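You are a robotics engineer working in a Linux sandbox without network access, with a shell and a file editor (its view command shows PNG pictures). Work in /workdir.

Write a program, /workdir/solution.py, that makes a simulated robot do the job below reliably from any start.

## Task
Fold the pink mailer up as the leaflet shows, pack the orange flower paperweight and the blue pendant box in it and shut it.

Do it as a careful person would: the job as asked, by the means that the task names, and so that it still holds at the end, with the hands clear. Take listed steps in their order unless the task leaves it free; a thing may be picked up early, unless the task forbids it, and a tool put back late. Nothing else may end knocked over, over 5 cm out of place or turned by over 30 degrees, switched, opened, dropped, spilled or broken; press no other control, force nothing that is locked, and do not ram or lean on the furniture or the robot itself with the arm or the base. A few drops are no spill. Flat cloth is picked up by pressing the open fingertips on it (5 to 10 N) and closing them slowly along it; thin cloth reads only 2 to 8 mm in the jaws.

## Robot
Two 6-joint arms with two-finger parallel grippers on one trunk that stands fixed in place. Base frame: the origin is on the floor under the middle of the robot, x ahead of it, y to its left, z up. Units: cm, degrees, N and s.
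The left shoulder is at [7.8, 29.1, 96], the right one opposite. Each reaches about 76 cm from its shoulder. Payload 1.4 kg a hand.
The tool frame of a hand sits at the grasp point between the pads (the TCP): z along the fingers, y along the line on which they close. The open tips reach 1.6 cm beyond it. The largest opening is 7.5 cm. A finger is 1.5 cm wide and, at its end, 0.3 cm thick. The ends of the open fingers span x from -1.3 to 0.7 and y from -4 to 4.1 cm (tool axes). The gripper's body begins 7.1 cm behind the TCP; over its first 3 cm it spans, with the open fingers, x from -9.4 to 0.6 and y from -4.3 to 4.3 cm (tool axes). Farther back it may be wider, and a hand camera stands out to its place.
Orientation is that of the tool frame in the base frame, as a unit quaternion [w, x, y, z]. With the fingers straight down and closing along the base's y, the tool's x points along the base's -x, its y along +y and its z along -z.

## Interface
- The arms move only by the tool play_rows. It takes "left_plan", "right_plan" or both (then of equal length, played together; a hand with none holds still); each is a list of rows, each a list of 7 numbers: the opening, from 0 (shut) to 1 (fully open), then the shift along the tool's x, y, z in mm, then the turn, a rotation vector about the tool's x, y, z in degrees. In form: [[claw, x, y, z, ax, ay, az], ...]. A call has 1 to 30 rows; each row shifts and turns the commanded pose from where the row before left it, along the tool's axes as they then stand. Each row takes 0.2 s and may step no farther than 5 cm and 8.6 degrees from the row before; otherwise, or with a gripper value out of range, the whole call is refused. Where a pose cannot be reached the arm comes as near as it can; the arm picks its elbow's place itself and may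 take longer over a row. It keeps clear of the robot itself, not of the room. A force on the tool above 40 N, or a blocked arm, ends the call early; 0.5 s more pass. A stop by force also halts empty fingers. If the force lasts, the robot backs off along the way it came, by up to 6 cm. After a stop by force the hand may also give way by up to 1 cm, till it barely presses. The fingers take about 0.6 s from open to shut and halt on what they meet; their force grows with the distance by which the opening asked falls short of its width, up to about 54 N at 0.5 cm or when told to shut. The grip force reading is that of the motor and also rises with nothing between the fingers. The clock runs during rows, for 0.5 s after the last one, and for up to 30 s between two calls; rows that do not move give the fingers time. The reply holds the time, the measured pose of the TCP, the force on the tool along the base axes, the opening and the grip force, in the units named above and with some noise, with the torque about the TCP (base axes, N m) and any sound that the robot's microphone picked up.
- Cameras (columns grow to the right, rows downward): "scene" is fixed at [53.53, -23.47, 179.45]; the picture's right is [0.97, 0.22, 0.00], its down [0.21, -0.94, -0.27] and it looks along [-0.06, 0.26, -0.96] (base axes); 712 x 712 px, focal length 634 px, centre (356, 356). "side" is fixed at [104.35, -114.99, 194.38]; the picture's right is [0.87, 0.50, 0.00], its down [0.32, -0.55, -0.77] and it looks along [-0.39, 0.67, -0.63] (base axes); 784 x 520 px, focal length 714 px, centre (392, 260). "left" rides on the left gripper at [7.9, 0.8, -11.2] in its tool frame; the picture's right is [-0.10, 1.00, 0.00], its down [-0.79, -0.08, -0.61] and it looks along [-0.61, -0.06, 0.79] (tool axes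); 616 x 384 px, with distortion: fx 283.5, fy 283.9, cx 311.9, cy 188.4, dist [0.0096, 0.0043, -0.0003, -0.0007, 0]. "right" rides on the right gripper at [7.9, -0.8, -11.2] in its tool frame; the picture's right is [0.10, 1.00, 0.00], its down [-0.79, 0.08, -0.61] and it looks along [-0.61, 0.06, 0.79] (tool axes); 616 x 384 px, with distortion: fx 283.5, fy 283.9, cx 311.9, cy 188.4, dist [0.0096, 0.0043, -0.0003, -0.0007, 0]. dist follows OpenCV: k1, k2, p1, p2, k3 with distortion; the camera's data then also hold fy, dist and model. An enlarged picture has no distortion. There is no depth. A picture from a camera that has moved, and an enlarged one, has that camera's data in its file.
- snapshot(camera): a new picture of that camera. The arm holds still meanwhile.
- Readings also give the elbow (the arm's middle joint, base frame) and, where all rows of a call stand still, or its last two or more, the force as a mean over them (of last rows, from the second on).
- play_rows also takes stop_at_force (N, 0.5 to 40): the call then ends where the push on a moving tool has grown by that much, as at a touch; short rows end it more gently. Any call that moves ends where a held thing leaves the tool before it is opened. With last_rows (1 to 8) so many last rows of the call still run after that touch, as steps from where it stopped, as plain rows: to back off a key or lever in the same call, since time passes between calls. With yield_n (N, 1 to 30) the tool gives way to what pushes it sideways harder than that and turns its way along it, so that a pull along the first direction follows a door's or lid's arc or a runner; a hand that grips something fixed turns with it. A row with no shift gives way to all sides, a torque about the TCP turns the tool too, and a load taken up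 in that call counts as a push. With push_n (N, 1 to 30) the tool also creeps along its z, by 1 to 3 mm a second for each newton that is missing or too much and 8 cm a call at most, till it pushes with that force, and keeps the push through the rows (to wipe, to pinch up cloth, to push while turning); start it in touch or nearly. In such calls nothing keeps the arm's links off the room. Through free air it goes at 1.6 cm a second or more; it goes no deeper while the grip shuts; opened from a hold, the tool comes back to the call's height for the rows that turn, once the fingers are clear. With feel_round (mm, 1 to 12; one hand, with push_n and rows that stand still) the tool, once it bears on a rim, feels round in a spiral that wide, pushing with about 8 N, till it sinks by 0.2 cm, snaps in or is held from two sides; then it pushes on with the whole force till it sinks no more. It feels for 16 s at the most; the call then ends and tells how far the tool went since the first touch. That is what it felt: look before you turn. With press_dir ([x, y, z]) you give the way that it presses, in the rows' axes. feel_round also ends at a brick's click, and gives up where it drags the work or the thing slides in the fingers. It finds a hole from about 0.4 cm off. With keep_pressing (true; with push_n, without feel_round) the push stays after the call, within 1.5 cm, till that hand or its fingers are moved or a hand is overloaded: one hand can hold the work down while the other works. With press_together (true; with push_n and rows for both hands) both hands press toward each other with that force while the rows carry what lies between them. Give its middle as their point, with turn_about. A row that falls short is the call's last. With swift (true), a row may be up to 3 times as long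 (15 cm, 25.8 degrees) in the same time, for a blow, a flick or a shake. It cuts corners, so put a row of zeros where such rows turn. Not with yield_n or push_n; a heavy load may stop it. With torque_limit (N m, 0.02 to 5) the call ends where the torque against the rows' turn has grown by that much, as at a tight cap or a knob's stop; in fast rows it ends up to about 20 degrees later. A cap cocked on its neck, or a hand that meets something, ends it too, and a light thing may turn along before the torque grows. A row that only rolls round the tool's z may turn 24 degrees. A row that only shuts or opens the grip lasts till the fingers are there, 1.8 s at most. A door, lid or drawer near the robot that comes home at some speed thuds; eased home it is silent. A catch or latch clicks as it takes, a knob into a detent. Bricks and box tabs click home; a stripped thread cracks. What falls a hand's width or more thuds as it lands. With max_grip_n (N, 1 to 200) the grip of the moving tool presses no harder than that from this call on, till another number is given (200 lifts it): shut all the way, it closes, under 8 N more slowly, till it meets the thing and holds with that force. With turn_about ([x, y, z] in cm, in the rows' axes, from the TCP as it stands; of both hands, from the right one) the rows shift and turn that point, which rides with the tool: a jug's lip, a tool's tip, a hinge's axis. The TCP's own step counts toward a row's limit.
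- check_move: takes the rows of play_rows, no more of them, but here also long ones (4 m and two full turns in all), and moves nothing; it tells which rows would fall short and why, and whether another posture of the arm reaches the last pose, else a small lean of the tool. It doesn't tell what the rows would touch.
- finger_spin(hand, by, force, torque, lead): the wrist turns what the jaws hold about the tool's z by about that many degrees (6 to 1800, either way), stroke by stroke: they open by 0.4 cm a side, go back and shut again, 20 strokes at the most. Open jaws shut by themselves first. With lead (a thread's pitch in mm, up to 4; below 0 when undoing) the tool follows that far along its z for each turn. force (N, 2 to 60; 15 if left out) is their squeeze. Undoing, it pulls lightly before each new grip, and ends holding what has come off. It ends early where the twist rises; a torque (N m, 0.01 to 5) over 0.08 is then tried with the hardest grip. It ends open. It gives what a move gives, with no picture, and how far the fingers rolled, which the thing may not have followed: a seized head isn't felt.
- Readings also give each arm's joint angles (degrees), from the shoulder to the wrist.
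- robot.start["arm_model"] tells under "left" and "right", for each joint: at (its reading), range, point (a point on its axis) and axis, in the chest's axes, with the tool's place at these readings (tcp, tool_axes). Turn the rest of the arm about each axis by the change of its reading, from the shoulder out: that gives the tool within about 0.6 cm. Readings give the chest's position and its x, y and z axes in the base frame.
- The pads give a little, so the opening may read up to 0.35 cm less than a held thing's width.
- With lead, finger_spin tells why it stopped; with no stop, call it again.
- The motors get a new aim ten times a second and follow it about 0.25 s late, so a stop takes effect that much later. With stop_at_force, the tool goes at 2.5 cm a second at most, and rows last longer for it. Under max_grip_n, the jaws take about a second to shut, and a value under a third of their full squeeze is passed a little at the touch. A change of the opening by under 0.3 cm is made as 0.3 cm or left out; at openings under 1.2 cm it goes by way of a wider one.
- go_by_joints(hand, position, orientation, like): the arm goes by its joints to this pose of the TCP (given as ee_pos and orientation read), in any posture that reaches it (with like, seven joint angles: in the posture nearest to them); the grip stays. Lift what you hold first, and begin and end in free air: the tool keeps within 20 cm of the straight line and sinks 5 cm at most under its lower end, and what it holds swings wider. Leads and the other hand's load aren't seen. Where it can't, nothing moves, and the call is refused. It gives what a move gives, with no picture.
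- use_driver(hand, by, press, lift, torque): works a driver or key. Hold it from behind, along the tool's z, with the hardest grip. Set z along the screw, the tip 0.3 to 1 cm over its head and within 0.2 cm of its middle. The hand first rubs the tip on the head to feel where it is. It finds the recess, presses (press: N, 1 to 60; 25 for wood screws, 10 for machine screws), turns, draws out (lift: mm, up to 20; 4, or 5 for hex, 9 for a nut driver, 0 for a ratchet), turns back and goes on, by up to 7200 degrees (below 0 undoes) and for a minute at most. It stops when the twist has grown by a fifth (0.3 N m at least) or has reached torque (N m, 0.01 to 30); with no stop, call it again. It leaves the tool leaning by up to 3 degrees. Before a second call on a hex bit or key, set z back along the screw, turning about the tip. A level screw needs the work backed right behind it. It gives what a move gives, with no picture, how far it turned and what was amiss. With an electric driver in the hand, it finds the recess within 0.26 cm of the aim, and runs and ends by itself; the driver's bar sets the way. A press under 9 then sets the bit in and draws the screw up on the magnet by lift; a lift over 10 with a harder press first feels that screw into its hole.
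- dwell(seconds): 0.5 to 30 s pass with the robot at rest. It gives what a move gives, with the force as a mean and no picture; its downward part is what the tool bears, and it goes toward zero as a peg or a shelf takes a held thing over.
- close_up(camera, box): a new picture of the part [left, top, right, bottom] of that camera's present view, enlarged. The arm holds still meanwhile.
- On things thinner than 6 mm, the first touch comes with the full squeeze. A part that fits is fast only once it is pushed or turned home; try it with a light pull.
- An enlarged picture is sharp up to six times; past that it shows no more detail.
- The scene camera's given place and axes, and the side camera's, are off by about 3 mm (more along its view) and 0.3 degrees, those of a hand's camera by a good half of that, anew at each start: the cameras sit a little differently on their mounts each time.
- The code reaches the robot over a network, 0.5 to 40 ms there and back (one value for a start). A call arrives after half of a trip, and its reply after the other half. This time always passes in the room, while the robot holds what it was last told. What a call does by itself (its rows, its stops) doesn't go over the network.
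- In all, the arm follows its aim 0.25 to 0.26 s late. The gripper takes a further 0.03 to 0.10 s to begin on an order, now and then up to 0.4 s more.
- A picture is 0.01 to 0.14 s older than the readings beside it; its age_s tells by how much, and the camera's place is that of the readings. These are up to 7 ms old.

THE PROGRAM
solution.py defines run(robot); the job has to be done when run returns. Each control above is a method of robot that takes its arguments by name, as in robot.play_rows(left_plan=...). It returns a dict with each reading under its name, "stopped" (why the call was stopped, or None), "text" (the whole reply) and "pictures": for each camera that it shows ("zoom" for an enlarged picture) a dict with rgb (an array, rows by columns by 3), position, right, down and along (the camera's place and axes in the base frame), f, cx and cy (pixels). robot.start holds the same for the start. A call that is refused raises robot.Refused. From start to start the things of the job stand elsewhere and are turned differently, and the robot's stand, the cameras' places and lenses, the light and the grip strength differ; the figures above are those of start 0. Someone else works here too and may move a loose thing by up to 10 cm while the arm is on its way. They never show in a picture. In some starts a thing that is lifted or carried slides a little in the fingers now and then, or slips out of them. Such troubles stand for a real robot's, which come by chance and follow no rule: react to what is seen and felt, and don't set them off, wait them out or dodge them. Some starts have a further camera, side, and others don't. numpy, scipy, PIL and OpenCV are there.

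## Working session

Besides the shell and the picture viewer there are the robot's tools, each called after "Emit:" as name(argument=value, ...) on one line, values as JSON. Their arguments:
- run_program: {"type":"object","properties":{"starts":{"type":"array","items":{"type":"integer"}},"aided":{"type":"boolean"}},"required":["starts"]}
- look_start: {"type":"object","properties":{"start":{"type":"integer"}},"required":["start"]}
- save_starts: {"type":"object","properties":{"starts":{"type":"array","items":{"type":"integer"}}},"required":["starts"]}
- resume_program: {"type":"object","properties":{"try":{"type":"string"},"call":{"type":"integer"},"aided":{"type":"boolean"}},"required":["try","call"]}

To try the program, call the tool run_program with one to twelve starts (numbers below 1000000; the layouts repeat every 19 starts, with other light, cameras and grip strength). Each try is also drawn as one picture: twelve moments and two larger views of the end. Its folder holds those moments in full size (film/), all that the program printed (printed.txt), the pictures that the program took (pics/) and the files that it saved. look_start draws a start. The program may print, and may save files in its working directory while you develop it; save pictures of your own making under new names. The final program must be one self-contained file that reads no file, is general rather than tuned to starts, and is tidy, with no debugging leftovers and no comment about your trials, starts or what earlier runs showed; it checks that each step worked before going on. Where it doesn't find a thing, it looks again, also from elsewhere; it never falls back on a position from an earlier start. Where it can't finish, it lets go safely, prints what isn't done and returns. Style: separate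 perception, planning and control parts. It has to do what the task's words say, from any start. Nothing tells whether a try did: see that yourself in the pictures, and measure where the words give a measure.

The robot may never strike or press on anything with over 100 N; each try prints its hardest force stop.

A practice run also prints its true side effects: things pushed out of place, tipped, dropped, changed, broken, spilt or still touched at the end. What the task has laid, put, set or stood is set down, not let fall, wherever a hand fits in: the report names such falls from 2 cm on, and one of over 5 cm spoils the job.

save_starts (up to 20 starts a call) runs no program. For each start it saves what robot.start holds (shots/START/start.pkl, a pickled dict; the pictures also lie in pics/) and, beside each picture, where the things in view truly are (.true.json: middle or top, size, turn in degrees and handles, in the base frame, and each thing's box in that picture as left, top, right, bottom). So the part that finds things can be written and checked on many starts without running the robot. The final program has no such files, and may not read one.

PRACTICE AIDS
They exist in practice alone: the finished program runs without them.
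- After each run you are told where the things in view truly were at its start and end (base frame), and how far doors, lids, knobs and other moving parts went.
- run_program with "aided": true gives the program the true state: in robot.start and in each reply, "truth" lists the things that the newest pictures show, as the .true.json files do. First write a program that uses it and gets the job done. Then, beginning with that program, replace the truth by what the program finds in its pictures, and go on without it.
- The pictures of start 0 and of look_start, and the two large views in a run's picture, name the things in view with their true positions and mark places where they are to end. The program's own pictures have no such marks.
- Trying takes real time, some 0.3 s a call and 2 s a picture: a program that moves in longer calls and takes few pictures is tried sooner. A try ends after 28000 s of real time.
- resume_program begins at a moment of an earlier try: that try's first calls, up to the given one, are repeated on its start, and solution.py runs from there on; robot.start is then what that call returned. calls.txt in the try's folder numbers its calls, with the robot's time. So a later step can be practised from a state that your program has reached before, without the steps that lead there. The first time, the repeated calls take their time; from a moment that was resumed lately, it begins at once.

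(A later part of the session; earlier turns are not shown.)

```bash
cd /workdir && cat src/e_steps.py
```

```text
# ============================================================================ planning: ways to touch and hold

FRONT, BACK, LID, TUCK = "front wall", "back wall", "lid", "tuck flap"
BOTH_FINGERS = np.r_[FINGER_BALLS, FINGER_BALLS * [1, -1, 1, 1]]


def angle_between(a, b):
    return np.degrees(np.arccos(np.clip((a * b).sum(-1), -1, 1)))


def beyond(x, limit, width):
    return (np.maximum(x - limit, 0) / width) ** 2


def rise(R, way):
    """The angle by which a hand, from its tips to its wrist, runs along a way."""
    return 90 - angle_between(-R[..., 2], way)


def whichever(R):
    return np.zeros(len(R))


def upright(width):
    return lambda R: (angle_between(-R[..., 2], Z) / width) ** 2


def with_jaws(closing, pointing):
    """Both attitudes in which the jaws close along one way and point along another."""
    return np.array([np.c_[np.cross(y, pointing), y, pointing] for y in (closing, -closing)])


def swung(attitudes, axis, angles):
    return (turn(axis, np.array(angles))[:, None] @ attitudes).reshape(-1, 3, 3)


PRESS_GAP, PINCH_GAP = 5.0, 3.4
LEVEL_JAWS = swung(swung(FINGERS_DOWN, Y, range(-56, 57, 8)), Z, range(0, 360, 15))


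def on_face(point, normal, gap=0.0):
    return lambda R: point + normal * (gap + tip_reach(R, normal))[..., None]


def outward(panel):
    """+1 for a panel of the right side, -1 for one of the left."""
    return 1 if panel.startswith("right") else -1


def side_flap(side):
    return side + " outer wall", side + " wall top", side + " inner wall"


def pushing(mailer, panel, u, v, also=()):
    """The station at which shut fingertips push on a panel's outer face."""
    origin, axes = mailer.frames()[panel]
    point, normal, sides = mailer.on(panel, u, v), -axes[:, 2], PANEL_SIDES[panel]

    def stand_off(R):
        local = (point + BOTH_FINGERS[:, :3] @ transpose(R) - origin) @ axes
        beside = np.maximum((local[..., :2] @ sides[:, :2].T + sides[:, 2]).max(-1), 0)
        bulge = BOTH_FINGERS[:, 3] ** 2 - beside**2
        return np.maximum(tip_reach(R, normal), np.where(bulge > 0, np.sqrt(np.abs(bulge)) + local[..., 2], -9).max(-1))

    def liking(R):
        return ((stand_off(R) - tip_reach(R, normal)) / 0.9) ** 2 + beyond(-rise(R, normal), -8, 25) + upright(55)(R)

    place = lambda R: point + normal * (CARD / 2 + stand_off(R))[..., None]
    return Station(place, liking, mailer=mailer, touching=(panel, *also))


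def round_the_edge(first, panel):
    """Stations that lead from beyond a panel's free edge to behind it."""
    axes = first.mailer.frames()[panel][1]
    behind, past = -1.1 * axes[:, 2], 2.5 * axes @ PANELS[panel][2]
    station = lambda shift, back, touching: Station(
        lambda R: first.place(R) + shift - back * R[..., 2], first.liking, mailer=first.mailer, touching=touching, steady=20, attitudes=first.attitudes)
    return [station(behind + past, 3, ()), station(behind + past, 0, ()), station(behind, 0, (panel,))]


def under_the_edge(mailer, panel, spots, liking, attitudes=None):
    """Stations that slide shut fingertips under a raised edge, clear of the table, on which they would jam."""
    return [Station(on_face(mailer.at(u, v), Z, height), liking, touching=(panel,), steady=20, attitudes=attitudes)
            for (u, v), height in zip(spots, (2.5, 0.5, 0.5))]


class Hold:
    """A way for the helping hand to keep the mailer in place: it presses with a force, or pinches."""

    def __init__(self, stations, attitudes=None, press=3.0, pinch=0.0, thickness=CARD):
        self.stations, self.attitudes, self.press, self.pinch, self.thickness = stations, attitudes, press, pinch, thickness


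def pressing_base(mailer, spots, states, front=-HALF_DEPTH):
    """The holds that press on the base, behind a line, with both tips of the open jaws, so that it can't turn either."""
    holds = []
    for u, v in spots:
        fits = lambda R, v=v: beyond(np.abs(R[..., 1] @ mailer.way(0, PRESS_GAP / 2)), v - front, 0.15)
        above = Station(on_face(mailer.at(u, v, 2.5), Z, CARD), lambda R, fits=fits: upright(38)(R) + fits(R), PRESS_GAP, touching=("base",))
        down = [Station(on_face(mailer.at(u, v), Z, CARD), upright(38 * len(states)), PRESS_GAP, state, ("base",), steady=30) for state in states]
        holds.append(Hold([above, *down], mailer.axes @ LEVEL_JAWS, press=19))
    return holds


def pinching(mailer, panel, spots, states, press=3.0):
    normal, pointing = mailer.facing(panel), -mailer.frames()[panel][1] @ PANELS[panel][2]
    attitudes = swung(with_jaws(normal, pointing), normal, range(-60, 61, 10))
    holds, touching = [], (panel,)
    for spot in spots:
        point = mailer.on(panel, *spot)
        stations = [Station(point - 4.5 * pointing, upright(30), PINCH_GAP, mailer),
                    Station(point, whichever, PINCH_GAP, mailer, touching, steady=30)]
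        stations += [Station(point, whichever, CARD, state, touching, steady=30) for state in states]
        holds.append(Hold(stations, attitudes, press, pinch=25))
    return holds


def holding_blank(mailer, s, states):
    """The holds that keep the blank down from its right (+1) or left side, once the front wall stands."""
    return pressing_base(mailer, [(s * u, 0) for u in (1, 4)], states) + pinching(mailer, FRONT, [(s * u, -8.2) for u in (3, 5.5, -3)], states, 9)


def pinching_side(mailer, side, states):
    """The holds that pinch a finished side wall from above."""
    across, touching, holds = mailer.way(1, 0), (*side_flap(side), side + " front ear", side + " back ear"), []
    attitudes = swung(with_jaws(across, -Z), across, range(-30, 61, 5))
    for v in (-1.5, 1):
        point = mailer.at(outward(side) * 8.45, v, 3.2)
        stations = [Station(point + 4.5 * Z, upright(40), PINCH_GAP + 0.5, mailer),
                    Station(point, whichever, PINCH_GAP + 0.5, mailer, touching, steady=30)]
        stations += [Station(point, whichever, 1, state, touching, steady=30) for state in states]
        holds.append(Hold(stations, attitudes, press=8, pinch=15, thickness=1))
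    return holds


class Plan:
    """The poses of the working hand for one step, and of the helping hand if there is one."""

    def __init__(self, cost, hand, poses, hold=None, hold_poses=None):
        self.cost, self.hand, self.poses, self.hold, self.hold_poses = cost, hand, poses, hold, hold_poses


RESTING = {hand: arm_balls(hand, REST, 0) for hand in SIDE}


def plan_alone(scene, hand, stations, attitudes=None):
    cost, poses, _ = Course(scene, hand, stations, attitudes).best(RESTING[OTHER[hand]], REST)
    return Plan(cost, hand, poses)


def plan_with_help(scene, hand, stations, holds, attitudes=None):
    work = Course(scene, hand, stations, attitudes)
    cost, poses, free = work.best()
    plans = [Plan(cost + 300, hand, poses)]
    push = max((station.strain[:3] * [1, 1, 0] for station in stations), key=np.linalg.norm)
    for rank, hold in enumerate(holds):
        if cost + rank + 3 < min(cheapest(plans).cost, RISKY):
            *first, last = hold.stations
            pressing = [last.straining(force - hold.press * Z * (not last.load.any())) for force in (0 * push, -push)]
            helper = Course(scene, OTHER[hand], first + pressing, hold.attitudes)
            balls = helper.best(free[::max(1, len(free) // 4)], REST)[2]
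            work_cost, poses, balls = work.best(balls[-2:], REST)
            hold_cost, hold_poses, _ = helper.best(balls, REST)
            plans.append(Plan(work_cost + hold_cost + rank, hand, poses, hold, hold_poses[:-1]))
    return cheapest(plans)


def cheapest(plans):
    return min(plans, key=lambda plan: plan.cost)


# ============================================================================ planning: the steps

SPRING_BACK = 0.6  # the share of a fold that stays
STRADDLE_GAP, STRADDLE_PRESS = 7.4, 25
PROPPED = 85  # the back wall's angle at which its ear fits under a side wall's top, and its wing is clear of it
CREASED, ROLLED = (52, 55, 36), (90, 80, 100)  # the folds of a side flap
TABLE_FRICTION = 0.3
FREE_EDGES = {FRONT: [(3, -10.37), (-3, -10.37)], "inner wall": [(19.88, -2.4), (19.88, 2.4)], "back ear": [(13.22, 7.3)]}


def plan_lift_edge(scene, panel, roll):
    """One fingertip stands behind a flat panel's crease, the other at its edge; the hand then rolls over the first."""
    mailer = scene.mailer
    out = mailer.axes @ PANELS[panel][2]
    along = np.cross(out, Z)
    attitudes = swung(with_jaws(out, -Z), out, range(-30, 31, 6))
    plans = []
    for u, v in FREE_EDGES[panel.replace("left ", "").replace("right ", "")]:
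        foot = mailer.at(u * PANELS[panel][2][0] or u, v, CARD) - out * (STRADDLE_GAP - 0.8)

        def place(height, foot=foot):
            return lambda R: foot + R[..., 1] * np.sign(R[..., 1] @ out)[..., None] * STRADDLE_GAP / 2 + Z * (height + 0.55 * np.abs(R[..., 2, :1]))

        stations = [Station(place(height), lambda R: (R[..., 2, 0] / 0.3) ** 2, STRADDLE_GAP, touching=tuple(PANELS), steady=60, turned=turn(along, angle))
                    for height, angle in ((2.5, -2.5), (0, -2.5), (0, roll / 2), (0, roll), (3, roll))]
        down = -STRADDLE_PRESS * Z
        stations[1:4] = [station.straining(np.r_[down, share * np.cross(-out * STRADDLE_GAP / 2, down)]) for station, share in zip(stations[1:4], (0.5, 0.9, 0.8))]
        for hand in SIDE:
            plans.append(plan_alone(scene, hand, stations, attitudes))
            plans[-1].foot, plans[-1].along, plans[-1].roll = foot, along, roll
    return cheapest(plans)


def fold_angles(start, top, step):
    return np.linspace(start, top, int(np.ceil((top - start) / step)) + 1)


def as_sweep(plan, mailer, panel, angles, force):
    """Marks a plan as one whose last poses push a panel through these angles, with about that force."""
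    plan.panel, plan.angles, plan.force = panel, angles, force
    plan.ways = [mailer.folded({panel: angle}).facing(panel) for angle in angles]
    return plan


def plan_front_wall(scene, top):
    mailer = scene.mailer
    out, start = mailer.way(0, -1), mailer.folds[FRONT]
    angles = np.r_[fold_angles(start + 10, 125, 23), fold_angles(125, top, 12)[1:]]
    low = lambda R: beyond(-rise(R, out), -38, 5) + upright(60)(R) + (R[..., 0] @ out / 0.4) ** 2
    plans = []
    for hand, s in SIDE.items():
        u, stations = -2.7 * s, []
        for angle in angles:
            state = mailer.folded({FRONT: angle})
            normal = -state.facing(FRONT)
            way, least = (out, 14) if angle < 100 else (normal, 12)
            liking = low if angle < 35 else lambda R, way=way, least=least: beyond(-rise(R, way), -least, 8) + upright(50)(R)
            seen = state.folded({FRONT: angle + 25}) if angle < 100 else state
            spot = state.on(FRONT, u, -np.interp(angle, [30, 60, 115, 145], [9.3, 8.8, 8.8, 9.2]))
            station = Station(on_face(spot, normal, CARD / 2), liking, mailer=seen, touching=(FRONT,))
            stations.append(station.straining(-normal * np.interp(angle, [130, 150], [7.5, 14])))
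        entry = under_the_edge(mailer, FRONT, [(u, -12.5), (u, -11.8), (u, -9.4)], low)
        if start > 40:
            entry = round_the_edge(pushing(mailer, FRONT, u, -9.3), FRONT)
        holds = pressing_base(mailer, [(s * a, 2.8) for a in (-0.5, 1.5, 3.5)], [mailer, mailer.folded({FRONT: top})], front=0.9)
        plans.append(plan_with_help(scene, hand, entry + stations, holds))
    return as_sweep(cheapest(plans), mailer, FRONT, angles, 4.5)


def about_back_crease(mailer, angle):
    return turn(mailer.way(1, 0), angle - mailer.folds[BACK])


def ear_stroke(mailer, ear, top):
    """Stations at which the open jaws slide onto an ear that is a little raised, and turn the back wall up by it."""
    s, slant = outward(ear), 48
    held, wall = mailer.folded({ear: slant}), mailer.frames()[BACK][1]
    gap = np.clip((4.73 * sin(min(mailer.folds[ear], slant)) + 0.8) / cos(slant), 2.6, 4.5)
    depth = (0.2 + gap / 2 * cos(slant)) / sin(slant)
    grip = lambda state: state.on(ear, s * (EAR_U + depth), 7.4)
    normal, touching, out = held.facing(ear), (ear, BACK), wall @ [s, 0, 0]
    attitudes = swung(with_jaws(normal, -held.frames()[ear][1] @ [s, 0, 0]), normal, range(-50, 51, 5))
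    stations = [Station(grip(held) + shift, whichever, gap, state, touching, steady=steady, attitudes=attitudes)
                for shift, state, steady in ((4.3 * out + 2.5 * wall[:, 2], mailer, 0), (3.9 * out, mailer, 50), (0, held, 50))]
    for angle in fold_angles(mailer.folds[BACK], top, 16)[1:]:
        state = held.folded({BACK: angle})
        stations.append(Station(grip(state), upright(120), CARD, state, touching, NO_LOAD, 50, about_back_crease(mailer, angle), attitudes))
    return stations


def plan_back_wall(scene, ear, top=88):
    """The wrist needs two strokes for it; the base is held all the while, since it would tip up between them."""
    states = [scene.mailer] + [scene.mailer.folded({BACK: 21, ear: 26})] * int(scene.mailer.folds[BACK] < 14)
    strokes = [ear_stroke(state, ear, angle) for state, angle in zip(states, (52, top)[-len(states):])]
    stations = sum(strokes, [])
    holds = holding_blank(scene.mailer, -outward(ear), [station.mailer for station in stations[::3] + stations[-1:]])
    plan = plan_with_help(scene, ear.split()[0], stations, holds)
    plan.strokes = list(zip(states, (plan.poses[:len(strokes[0])], plan.poses[len(strokes[0]):])))
    plan.cost += 3 * (88 - top)
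    return cheapest([plan, plan_back_wall(scene, ear, top - 8)]) if plan.cost > FAIR and plan.hold and top == 88 else plan


def plan_ear(scene, ear, top):
    mailer, s, is_front = scene.mailer, outward(ear), "front" in ear
    if is_front:  # the ear would jam on the base if its wall tipped inward
        mailer = mailer.folded({FRONT: 86})
        holds = pinching(mailer, FRONT, [(-s * u, -8.2) for u in (3, 5.5)], [mailer])
    else:
        holds = holding_blank(mailer, -s, [mailer])
    angles = np.r_[mailer.folds[ear], fold_angles(mailer.folds[ear] + 10, top, 27)]
    wall = mailer.folds[PANELS[ear][0]]
    first = np.clip((1.1 + 1.9 * cos(wall)) / max(sin(wall), 0.1), 2.4, 4)  # keeps the fingertips off the table
    heights = np.interp(angles, [0, 60, 150], [first, 2.4, 1.6])
    stations = [pushing(mailer.folded({ear: angle}), ear, s * min(13 - 0.4 * height, 12), (-1 if is_front else 1) * (HALF_DEPTH + height))
                for angle, height in zip(angles, heights)]
    strained = [station.straining(3.5 * station.mailer.facing(ear)) for station in stations[1:]]
    plan = plan_with_help(scene, ear.split()[0], round_the_edge(stations[0], ear) + strained, holds)
    return as_sweep(plan, mailer, ear, angles[1:], 1)


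def propping(mailer, ear, states):
    """The hold that pinches a folded back ear and turns the back wall upright by it."""
    mailer, s, start = mailer.folded({ear: 90}), outward(ear), mailer.folds[BACK]
    grip = lambda angle: mailer.folded({BACK: angle}).on(ear, s * 11.1, 7.6)
    touching, across = (ear, ear.replace("back", "front")), mailer.way(1, 0)
    stations = [Station(lambda R: grip(start) - 4.5 * R[..., 2], whichever, 3, mailer, touching), Station(grip(start), whichever, 3, mailer, touching, steady=50)]
    steps = [(angle, force, mailer.folded({BACK: angle})) for angle, force in zip(np.linspace(start, PROPPED, 4)[1:], (6, 11, 13))]
    for angle, force, state in steps + [(PROPPED, 13, state) for state in states]:
        stations.append(Station(grip(angle), whichever, CARD, state, touching, -force * Z, 50, about_back_crease(mailer, angle)))
    return Hold(stations, swung(with_jaws(across, -Z), across, range(-20, 31, 4)), press=2, pinch=28)


def crease_top_stations(mailer, side):
    """Shut fingers raise a side flap from under its edge, and end lying across the top of its outer wall."""
    s, (outer, top, inner), v = outward(side), side_flap(side), -1
    out = mailer.way(s, 0)
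    touching = (outer, top, inner, side + " front ear", side + " back ear")
    leaning = lambda lean: swung(swung(with_jaws(out, -Z), np.cross(Z, out), [lean]), Z, range(-36, 37, 6))
    liking = lambda R: (R[..., 0] @ out / 0.4) ** 2
    station = lambda place, lean, state: Station(place, liking, 0, state, touching, steady=3, attitudes=leaning(lean))
    stations = [station(mailer.at(s * u, v, height), 42, mailer) for u, height in ((21.3, 2.7), (21, 0.7), (18.6, 0.7))]
    for folds, reach, lean in (((12, 8, 36), 2.8, 45), ((32, 8, 38), 2.7, 55), ((55, 8, 36), 2.6, 65), ((78, 7, 33), 2.6, 75), ((90, 10, 45), 2.4, 80), ((90, 12, 58), 2.2, 83)):
        state = mailer.folded(dict(zip((outer, top, inner), folds)))
        stations.append(station(on_face(state.on(inner, s * (INNER_U + reach), v), -state.facing(inner), CARD / 2), lean, state))
    stations.append(station(mailer.at(s * 7.1, v, 6.6), 83, mailer.folded({outer: 90, top: 17, inner: 75})).straining(-28 * Z - 9 * out))
    stations.append(station(mailer.at(s * 6.8, v, 5.9), 80, mailer.folded({outer: 90, top: 90, inner: 40})).straining(-26 * Z - 3 * out))
    return stations


def roll_stations(mailer, side):
    """Open jaws take a creased side flap between them, stand its outer wall up and swing its inner wall down."""
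    s, (outer, top, inner) = outward(side), side_flap(side)
    out = mailer.way(s, 0)
    touching = (outer, top, inner, side + " front ear", side + " back ear")
    forward_leans = swung(with_jaws(out, -Z), mailer.way(1, 0), range(0, 45, 3))
    inward = lambda tilt: Z * sin(tilt) - out * cos(tilt)

    def station(place, tilt, gap, state, load):
        attitudes = swung(forward_leans, np.cross(Z, out), [tilt])
        return Station(place, lambda R: (R[..., 2, 0] / 0.9) ** 2, gap, state, touching, load, 3, attitudes=attitudes)

    stations, start = [], mailer.folds[outer]
    for angle, reach, spare, force in ((start, 7.5, 0.9, 0), (start, 3.8, 0.8, 0), (start / 2 + 45, 3.8, 0, 2), (90, 3.7, 0, 3.5)):
        state = mailer.folded({outer: angle})
        outer_tip = state.on(outer, s * (WALL_U + reach), 0, -CARD / 2 - spare)
        stations.append(station(outer_tip + inward(38) * FULL_GAP / 2, 38, FULL_GAP, state, force * state.facing(outer)))
    for swing, reach, tilt in ((88, 3.8, 32), (115, 3.7, 20), (135, 3.6, 10), (150, 3.5, 4), (163, 3.4, 0)):
        state = mailer.folded({outer: 90, top: 0.55 * swing, inner: 0.45 * swing})
        inner_tip = state.on(inner, s * (INNER_U + reach), 0, -CARD)
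        gap = (WALL_U + CARD / 2 - (inner_tip - mailer.origin) @ out) / cos(tilt)
        stations.append(station(inner_tip - inward(tilt) * gap / 2, tilt, gap, state, -3 * out - 1.5 * Z))
    return stations + [station(mailer.at(s * 8.4, 0, 2.4), -5, 1.5, mailer.folded({outer: 90, top: 80, inner: 100}), -1.5 * out)]


def plan_side(scene, side):
    """Creases a side flap's top unless that is done, and rolls the flap in."""
    outer, top, inner = side_flap(side)
    s, mailer = outward(side), scene.mailer
    standing = mailer.folded({BACK: PROPPED + 2})
    first = crease_top_stations(standing, side) if mailer.folds[top] < 30 else []
    second = roll_stations(standing.folded(dict(zip(side_flap(side), CREASED))) if first else standing, side)
    second[0].steady = 0
    states = [station.mailer for station in second[3:8:2]]
    if mailer.folds[OTHER[side] + " outer wall"] < 80:
        holds = [propping(mailer, OTHER[side] + " back ear", states)]
    else:
        holds = pinching_side(mailer, OTHER[side], states)
    plan = plan_with_help(scene, side, first + second, holds)
    plan.creasing, plan.rolling, last = plan.poses[:len(first)], plan.poses[len(first):-1], plan.poses[-1]
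    plan.rocking = [Pose(last.tip - mailer.way(s * shift, 0), turn(mailer.way(0, s), tilt) @ last.R, 0, last.load) for shift, tilt in ((0, 7), (0.4, -7))]
    return plan


def holding_tray(mailer, hand, states):
    """The holds by which a hand keeps the finished tray in place."""
    s = outward(hand)
    return pinching(mailer, FRONT, [(s * u, -8.2) for u in (3, -3, 5.5)], states) + pinching_side(mailer, hand, states)


def plan_turn(scene, hand, panel, spot, leans, top):
    """The jaws pinch a standing flap and turn it about its crease."""
    mailer = scene.mailer
    axes = mailer.frames()[panel][1]
    attitudes = swung(with_jaws(axes[:, 2], -axes @ PANELS[panel][2]), axes[:, 2], leans)
    point, touching = mailer.on(panel, *spot), (panel,)
    stations = [Station(lambda R: point - 4.5 * R[..., 2], whichever, 3.5, touching=touching), Station(point, whichever, 3.5, touching=touching, steady=50)]
    angles = fold_angles(mailer.folds[panel], top, 19)[1:]
    for state in [mailer.folded({panel: angle}) for angle in angles]:
        stations.append(Station(state.on(panel, *spot), upright(150), CARD, state, touching, steady=50, turned=state.frames()[panel][1] @ axes.T))
    plan = plan_with_help(scene, hand, stations, holding_tray(mailer, OTHER[hand], [stations[-1].mailer]), attitudes)
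    plan.panel, plan.angles = panel, angles
    return plan


def plan_turn_wing(scene, wing, top):
    s = outward(wing)
    return plan_turn(scene, wing.split()[0], wing, (s * (WING_U + 2.7), 16.3), s * np.arange(45, 81, 5), top)


def plan_turn_tuck_flap(scene, top):
    return cheapest(plan_turn(scene, hand, TUCK, (outward(hand) * 4.5, TUCK_V + 2.3), -outward(hand) * np.arange(0, 91, 10), top) for hand in SIDE)


def astride_lid(mailer, flap, stroke):
    """Stations at which one finger is behind the lid and the other before it, on a flap.

    The stroke lists (u, v, the lid's fold, the flap's fold, the fingers' room before and behind the lid, their push).
    """
    stations = []
    for u, v, lid, fold, ahead, behind, push in stroke:
        state, turned = mailer.folded({LID: lid, flap: fold}), turn(mailer.way(1, 0), lid - mailer.folds[LID])
        stations.append(Station(state.on(LID, u, v, (ahead - behind) / 2), upright(70), ahead + behind, state, (flap, LID, TUCK), push, 50, turned))
    return stations


def along_lid(mailer, leans):
    axes = mailer.frames()[LID][1]
    return swung(with_jaws(axes[:, 2], -axes[:, 1]), axes[:, 2], leans)


def plan_squeeze_wing(scene, wing):
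    """The jaws wipe a half folded wing toward the lid and shut on both."""
    mailer, s, hand = scene.mailer, outward(wing), wing.split()[0]
    inward, start = mailer.way(-s, 0), mailer.folds[wing]
    stations = astride_lid(mailer, wing, [(s * u, v, mailer.folds[LID], fold, ahead, behind, force * inward) for u, v, fold, ahead, behind, force in (
        (13.5, 18.5, start, 2.4, 1.6, 0), (12.2, 16.3, start, 2.4, 1.6, 0), (8.4, 16.3, 90, 2.4, 1.1, 3), (6.6, 16.3, 122, 2.6, 0.6, 3.5),
        (5.1, 16.3, 135, 2.7, 0.4, 3), (5.1, 16.3, 150, 2.1, 0.15, 1), (5.1, 16.3, 90, 5.2, 2.3, 0), (11, 22, 90, 5.2, 2.3, 0))])
    attitudes = along_lid(mailer, s * np.arange(-55, -14, 5))
    leading = np.maximum(-attitudes[..., 2] @ inward, -(attitudes[..., 2] * cos(40) + attitudes[..., 0] * sin(40)) @ inward)
    plan = plan_with_help(scene, hand, stations, holding_tray(mailer, OTHER[hand], [stations[3].mailer]), attitudes[leading < 0.1])
    plan.shut, plan.held = 5, 5
    return plan


def plan_squeeze_tuck_flap(scene, tipped=62):
    """The jaws wipe the half folded tuck flap toward the lid, shut on both, and tip the lid forward."""
    mailer = scene.mailer
    lid, rest = mailer.folds[LID], max(0.6 * tipped, mailer.folds[LID])
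    along = -mailer.frames()[LID][1][:, 1]
    stroke = [(0, TUCK_V + above, lid, fold, ahead, behind, force * along) for above, fold, ahead, behind, force in (
        (5, mailer.folds[TUCK], 2.3, 3.2, 0), (1.8, 62, 2.4, 3.1, 2), (0.1, 92, 2.9, 2.6, 5), (-1.5, 118, 2.9, 2, 5),
        (-2.8, 130, 3.0, 0.6, 5), (-4, 136, 3.3, 0.3, 3), (-4, 136, 3.3, 0.2, 2))]
    stroke += [(0, TUCK_V - 4, angle, 136, 3.3, 0.2, -3 * Z) for angle in np.linspace(lid, tipped, 5)[1:]]
    stroke += [(0, TUCK_V + above, rest, fold, ahead, behind, NO_LOAD) for above, fold, ahead, behind in (
        (-4, 136, 3.3, 0.2), (-3.3, 90, 5.4, 1.1), (2, 84, 5.4, 1.1))]
    plan = cheapest(plan_alone(scene, hand, astride_lid(mailer, TUCK, stroke), along_lid(mailer, range(-35, 36, 5))) for hand in SIDE)
    plan.shut, plan.held = 6, 10
    return plan


def plan_shut(scene):
    """One fingertip presses the lid down while the other keeps the tuck flap in, till that is behind the front wall."""
    mailer, across = scene.mailer, scene.mailer.way(1, 0)
    start, stations = mailer.folds[LID], []
    stroke = [(start, 0, 7.4, 5, 0), (start, 0, 7.4, 0, 0)]
    if start < 77:
        tucking = (50, 0, 7.4, 2), (50, 0, 5.5, 2), (51, 0, 4.3, 3), (52, 1, 3.3, 3), (64, 10, 3.4, 4), (77, 15, 3.6, 5)
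        least_lean, least_gap = np.interp(start, (52, 64, 77), (0, 10, 15)), np.interp(start, (52, 77), (3.3, 3.6))
        stroke += [(angle, max(lean, least_lean), max(gap, least_gap), 0, force) for angle, lean, gap, force in tucking]
    for angle, lean, gap, above, force in stroke + [(82, 5, 4.6, 0, 5), (90, -3, 4.7, 0, 6), (90, -3, 7.4, 4, 0)]:
        state, turned = mailer.folded({LID: max(angle, start)}), turn(across, lean)
        place = state.on(LID, 0, TUCK_V - 3.7, -CARD / 2) + turned @ mailer.way(0, -gap / 2) + above * Z
        stations.append(Station(place, upright(70), gap, state, (LID, TUCK, FRONT), -force * Z, 50, turned))
    stations[-2] = stations[-2].straining(-13 * Z)
    attitudes = swung(with_jaws(mailer.way(0, 1), -Z), mailer.way(0, 1), range(-24, 25, 6))
    return cheapest(plan_alone(scene, hand, stations, attitudes) for hand in SIDE)
```

```bash
cd /workdir && cat src/e_order.py; cat tools/brief.py; cat tools/log.py
```

```text
# ============================================================================ planning: what comes next, and where

FLAT_PLACE, TRAY_PLACE, LID_PLACE = (38, 12, -78), (43, 14, -82), (44, 12, -80)  # where the arms reach well
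TIPPED = {LID: 34, TUCK: 84}
FRONT_EARS, BACK_EARS = ("left front ear", "right front ear"), ("left back ear", "right back ear")
WINGS = ("left lid wing", "right lid wing")
SPLAYED = dict.fromkeys(FRONT_EARS, -40)  # by the side flaps, when the front wall is folded far over
RAISED = 10  # the fold from which a fingertip fits under a panel's edge


class Step:
    """One thing to do to the mailer: its planner, the skill that carries the plan out, and the folds that it should leave."""

    def __init__(self, name, planner, skill, folds, place):
        self.name, self.planner, self.skill, self.folds, self.place = name, planner, skill, folds, place


def find_place(scene, planner, favourite, elsewhere):
    """A free place for the mailer, near a favourite one, at which a step is easy; else the least hard one."""
    places = favourite + np.array([(x, y, yaw) for x in range(-14, 9, 2) for y in range(-36, 16, 3) for yaw in range(-48, 49, 8)])
    room = scene.room_for(places)
    rank = np.linalg.norm((places - favourite) * [1, 0.5, 0.35], axis=1) + beyond(-room, -4, 1.2) + np.where(room < 0.6, np.inf, 0)
    rank[stride(places, scene.mailer.place) < 5 * elsewhere] = np.inf
    best, least, chance = scene.mailer.place, np.inf, np.random.default_rng(0)
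    for count in range(50):
        if least < EASY + min(count, 10):
            break
        if count < 22 and np.isfinite(rank.min()):
            place = places[rank.argmin()]
            rank += 8 * np.exp(-(stride(places, place) / 4.5) ** 2)
            rank[(places == place).all(1)] = np.inf
        else:
            nearby = best + chance.normal(0, [1.5, 2, 7], (40, 3))
            place = nearby[np.minimum(scene.room_for(nearby), 0.4).argmax()]
        cost = planner(scene.having(scene.mailer.put(place))).cost
        if cost < least:
            best, least = place, cost
    return best


def lift_step(panel, roll):
    return Step(f"raise the edge of the {panel}", lambda scene: plan_lift_edge(scene, panel, roll), "lift_edge", {panel: 16}, FLAT_PLACE)


def front_wall_step(folds, tries):
    name = "fold up the front wall"
    if folds[FRONT] < RAISED:
        return lift_step(FRONT, 42)
    if folds[FRONT] < 83:
        return Step(name, lambda scene: plan_front_wall(scene, 157 + 3 * min(tries[name], 2)), "sweep", {FRONT: 92, **SPLAYED}, FLAT_PLACE)
    return None


def plan_back_ear_lift(scene):
    """Raises the edge of that ear by which the back wall is easier to fold up."""
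    plans = []
    for ear in BACK_EARS:
        plans.append(plan_lift_edge(scene, ear, 36))
        plans[-1].cost = max(plans[-1].cost, plan_back_wall(scene.having(scene.mailer.folded({ear: 16})), ear).cost)
    return cheapest(plans)


def back_wall_step(folds, tries):
    name, ear = "fold up the back wall", max(BACK_EARS, key=folds.get)
    if folds[BACK] > (38 if tries[name] < 2 else 30):
        return None
    if folds[ear] < RAISED and folds[BACK] < 14:
        return Step("raise the edge of a back ear", plan_back_ear_lift, "lift_edge", dict.fromkeys(BACK_EARS, 8), FLAT_PLACE)
    return Step(name, lambda scene: plan_back_wall(scene, ear), "turn_by_ear", {BACK: 42, ear: 27}, FLAT_PLACE)


def ear_step(folds, tries):
    for side in SIDE:
        if sum(folds[panel] for panel in side_flap(side)) < RAISED:
            return lift_step(side + " inner wall", 40)
    for ear in FRONT_EARS + BACK_EARS[::-1]:
        if folds[ear] < 76:
            name = "fold in the " + ear
            return Step(name, lambda scene: plan_ear(scene, ear, 152 + 4 * min(tries[name], 2)), "sweep", {ear: 89}, TRAY_PLACE)
    return None


def side_step(folds, tries, locked):
    for side in ("right", "left"):
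        name, (outer, top, inner) = f"roll in the {side} side", side_flap(side)
        if folds[outer] + folds[top] + folds[inner] < RAISED:
            return lift_step(inner, 40)
        if folds[outer] < 75 or side not in locked and (tries[name] < 2 or folds[top] + folds[inner] < 160):
            return Step(name, lambda scene: plan_side(scene, side), "fold_side", {BACK: 90, **dict(zip(side_flap(side), ROLLED))}, TRAY_PLACE)
    return None


def wing_step(folds, tries):
    for wing in WINGS:
        if folds[wing] < 45:
            return Step("bend the " + wing, lambda scene: plan_turn_wing(scene, wing, 108), "turn_flap", {wing: 62}, LID_PLACE)
        if folds[wing] < 80:
            return Step("fold in the " + wing, lambda scene: plan_squeeze_wing(scene, wing), "squeeze_flap", {wing: 90}, LID_PLACE)
    return None


def plan_tuck_flap_before_shutting(scene):
    """The mailer is hard to move once its lid is tipped, so its place has to do for shutting too."""
    plan = plan_squeeze_tuck_flap(scene)
    plan.cost = max(plan.cost, plan_shut(scene.having(scene.mailer.folded(TIPPED))).cost)
    return plan


def lid_step(folds, tries):
    name = "fold in the tuck flap"
    if folds[LID] > 83:
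        for flap in (TUCK, *WINGS):
            if folds[flap] < (60 if flap == TUCK else 35):
                raise Stuck(f"the {flap} sticks out")
        return None
    if folds[LID] < 20 and folds[TUCK] < 35:
        return Step("bend the tuck flap", lambda scene: plan_turn_tuck_flap(scene, 90), "turn_flap", {TUCK: 49}, LID_PLACE)
    if folds[LID] < 20 or folds[LID] < 60 and folds[TUCK] < 76 and tries[name] < 2 + tries["shut the lid"]:
        return Step(name, plan_tuck_flap_before_shutting, "squeeze_flap", {**TIPPED, LID: max(folds[LID], TIPPED[LID])}, LID_PLACE)
    return Step("shut the lid", plan_shut, "shut_lid", {LID: 91, TUCK: 88, **dict.fromkeys(WINGS, 90)}, LID_PLACE)
"""brief.py RUN [from]: one line a step"""
import sys,re
def brief(run,first=0):
    prev={}; line=''; n=0
    for l in open(f'/workdir/runs/{run}/printed.txt'):
        l=l.rstrip()
        if l.startswith('STEP'): line+=l[5:].replace(' call ',' @').replace('raise the edge of the','lift').replace('fold up the ','').replace('fold in the ','')
        elif l.startswith('  plan '): line+=' ['+l[7:8]+l.split()[-1]+']'
        elif l.startswith('  move to'): line+=' mv'+re.sub(r'\s+',' ',l[9:])
        elif l.startswith('   plan_move'): line+=' (%s%s)'%('drag' if l.count('array')>2 else 'shift',re.search(r'float64\(([\d.]+|inf)',l).group(1) if 'float64' in l else '')
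        elif l.startswith(('Trying','STUCK','Stopped','Traceback','The mailer')): line+=' !!'+l.split(': ',1)[-1]
        elif l.startswith('TEXT'): line+=' <'+re.sub(r'hand out of reach, approached as far as the arm can','short',l[5:])[:110]+'>'
        elif l.startswith('LOOK'): look=l
        elif l.startswith('TRUE'):
            t,e=l[5:].split('| err'); p=[float(x) for x in t[1:t.index(']')].split()]; f={k:int(v) for k,v in re.findall(r'(\w+)=(-?\d+)',t)}
            ep=[float(x) for x in e[e.index('[')+1:e.index(']')].split()]; ef={k:int(v) for k,v in re.findall(r'(\w+)=(-?\d+)',e) if abs(int(v))>7}
            line+=' => %.1f,%.1f,%.0f '%tuple(p)+' '.join(f'{k}={f.get(k,0)}' for k in {**prev,**f} if abs(f.get(k,0)-prev.get(k,0))>2)
            if ef or max(abs(ep[0]),abs(ep[1]),abs(ep[2])/3)>0.7: line+=' ERR %s %s'%(ep,' '.join(f'{k}{v:+d}' for k,v in ef.items()))
            prev=f
        elif l.startswith('MARK'):
            n=int(l.split()[1])
            if n>=first: print(line.strip(),'#%d'%n)
            line=''
        elif l and not l.startswith(('STAGE','   in_place','   find_place','   calibrate')): line+=' ?'+l[:100]
    if line: print(line)
if __name__=='__main__': brief(sys.argv[1],int(sys.argv[2]) if len(sys.argv)>2 else 0)
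"""log.py RUN a b [hand]: the calls a..b of a run"""
import sys,pickle,numpy as np
def records(run):
    out=[]
    with open(f'/workdir/runs/{run}/log.pkl','rb') as f:
        try:
            while True: out.append(pickle.load(f))
        except EOFError: return out
F=lambda v,d=1:','.join(f'{x:.{d}f}' for x in v)
def show(run,a,b,hands=None):
    S=lambda k:''.join(w[0].upper() for w in k.split())
    for r in records(run):
        if not a<=r['n']<=b: continue
        p=r['place']; c,s=np.cos(np.radians(p[2])),np.sin(np.radians(p[2])); A=np.array([[c,-s,0],[s,c,0],[0,0,1]]); o=np.r_[p[:2],74]
        line=f"{r['n']} {'>'.join(r['chain'][-2:])}"
        if 'travel' not in r['chain']:
            for h,x in r['arms'].items():
                if (h+'_plan' in r['kw'] and not hands) or (hands and h[0] in hands):
                    line+=f" |{h[0].upper()} {F((x['tip']-o)@A)} lag {F((x['aim']-x['tip'])@A)} ld {F(x['load'][:3]@A,0)} f {F(-x['force']@A,0)} g {x['gap']:.2f}/{x['grip']:.0f}"
        if r['true']: line+=' || '+F(np.r_[(np.r_[r['true'][0][:2],74]-o)@A,0][:2])+f",{r['true'][0][2]-p[2]:.0f} t{r['true'][2] or 0:.0f} "+' '.join(f'{S(k)}={v:.0f}' for k,v in r['true'][1].items() if abs(v-last.get(k,0))>1.5 and not last.update({k:v}))
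        print(line,*r['text'])
last={}
if __name__=='__main__': show(sys.argv[1],int(sys.argv[2]),int(sys.argv[3]),*sys.argv[4:])
```

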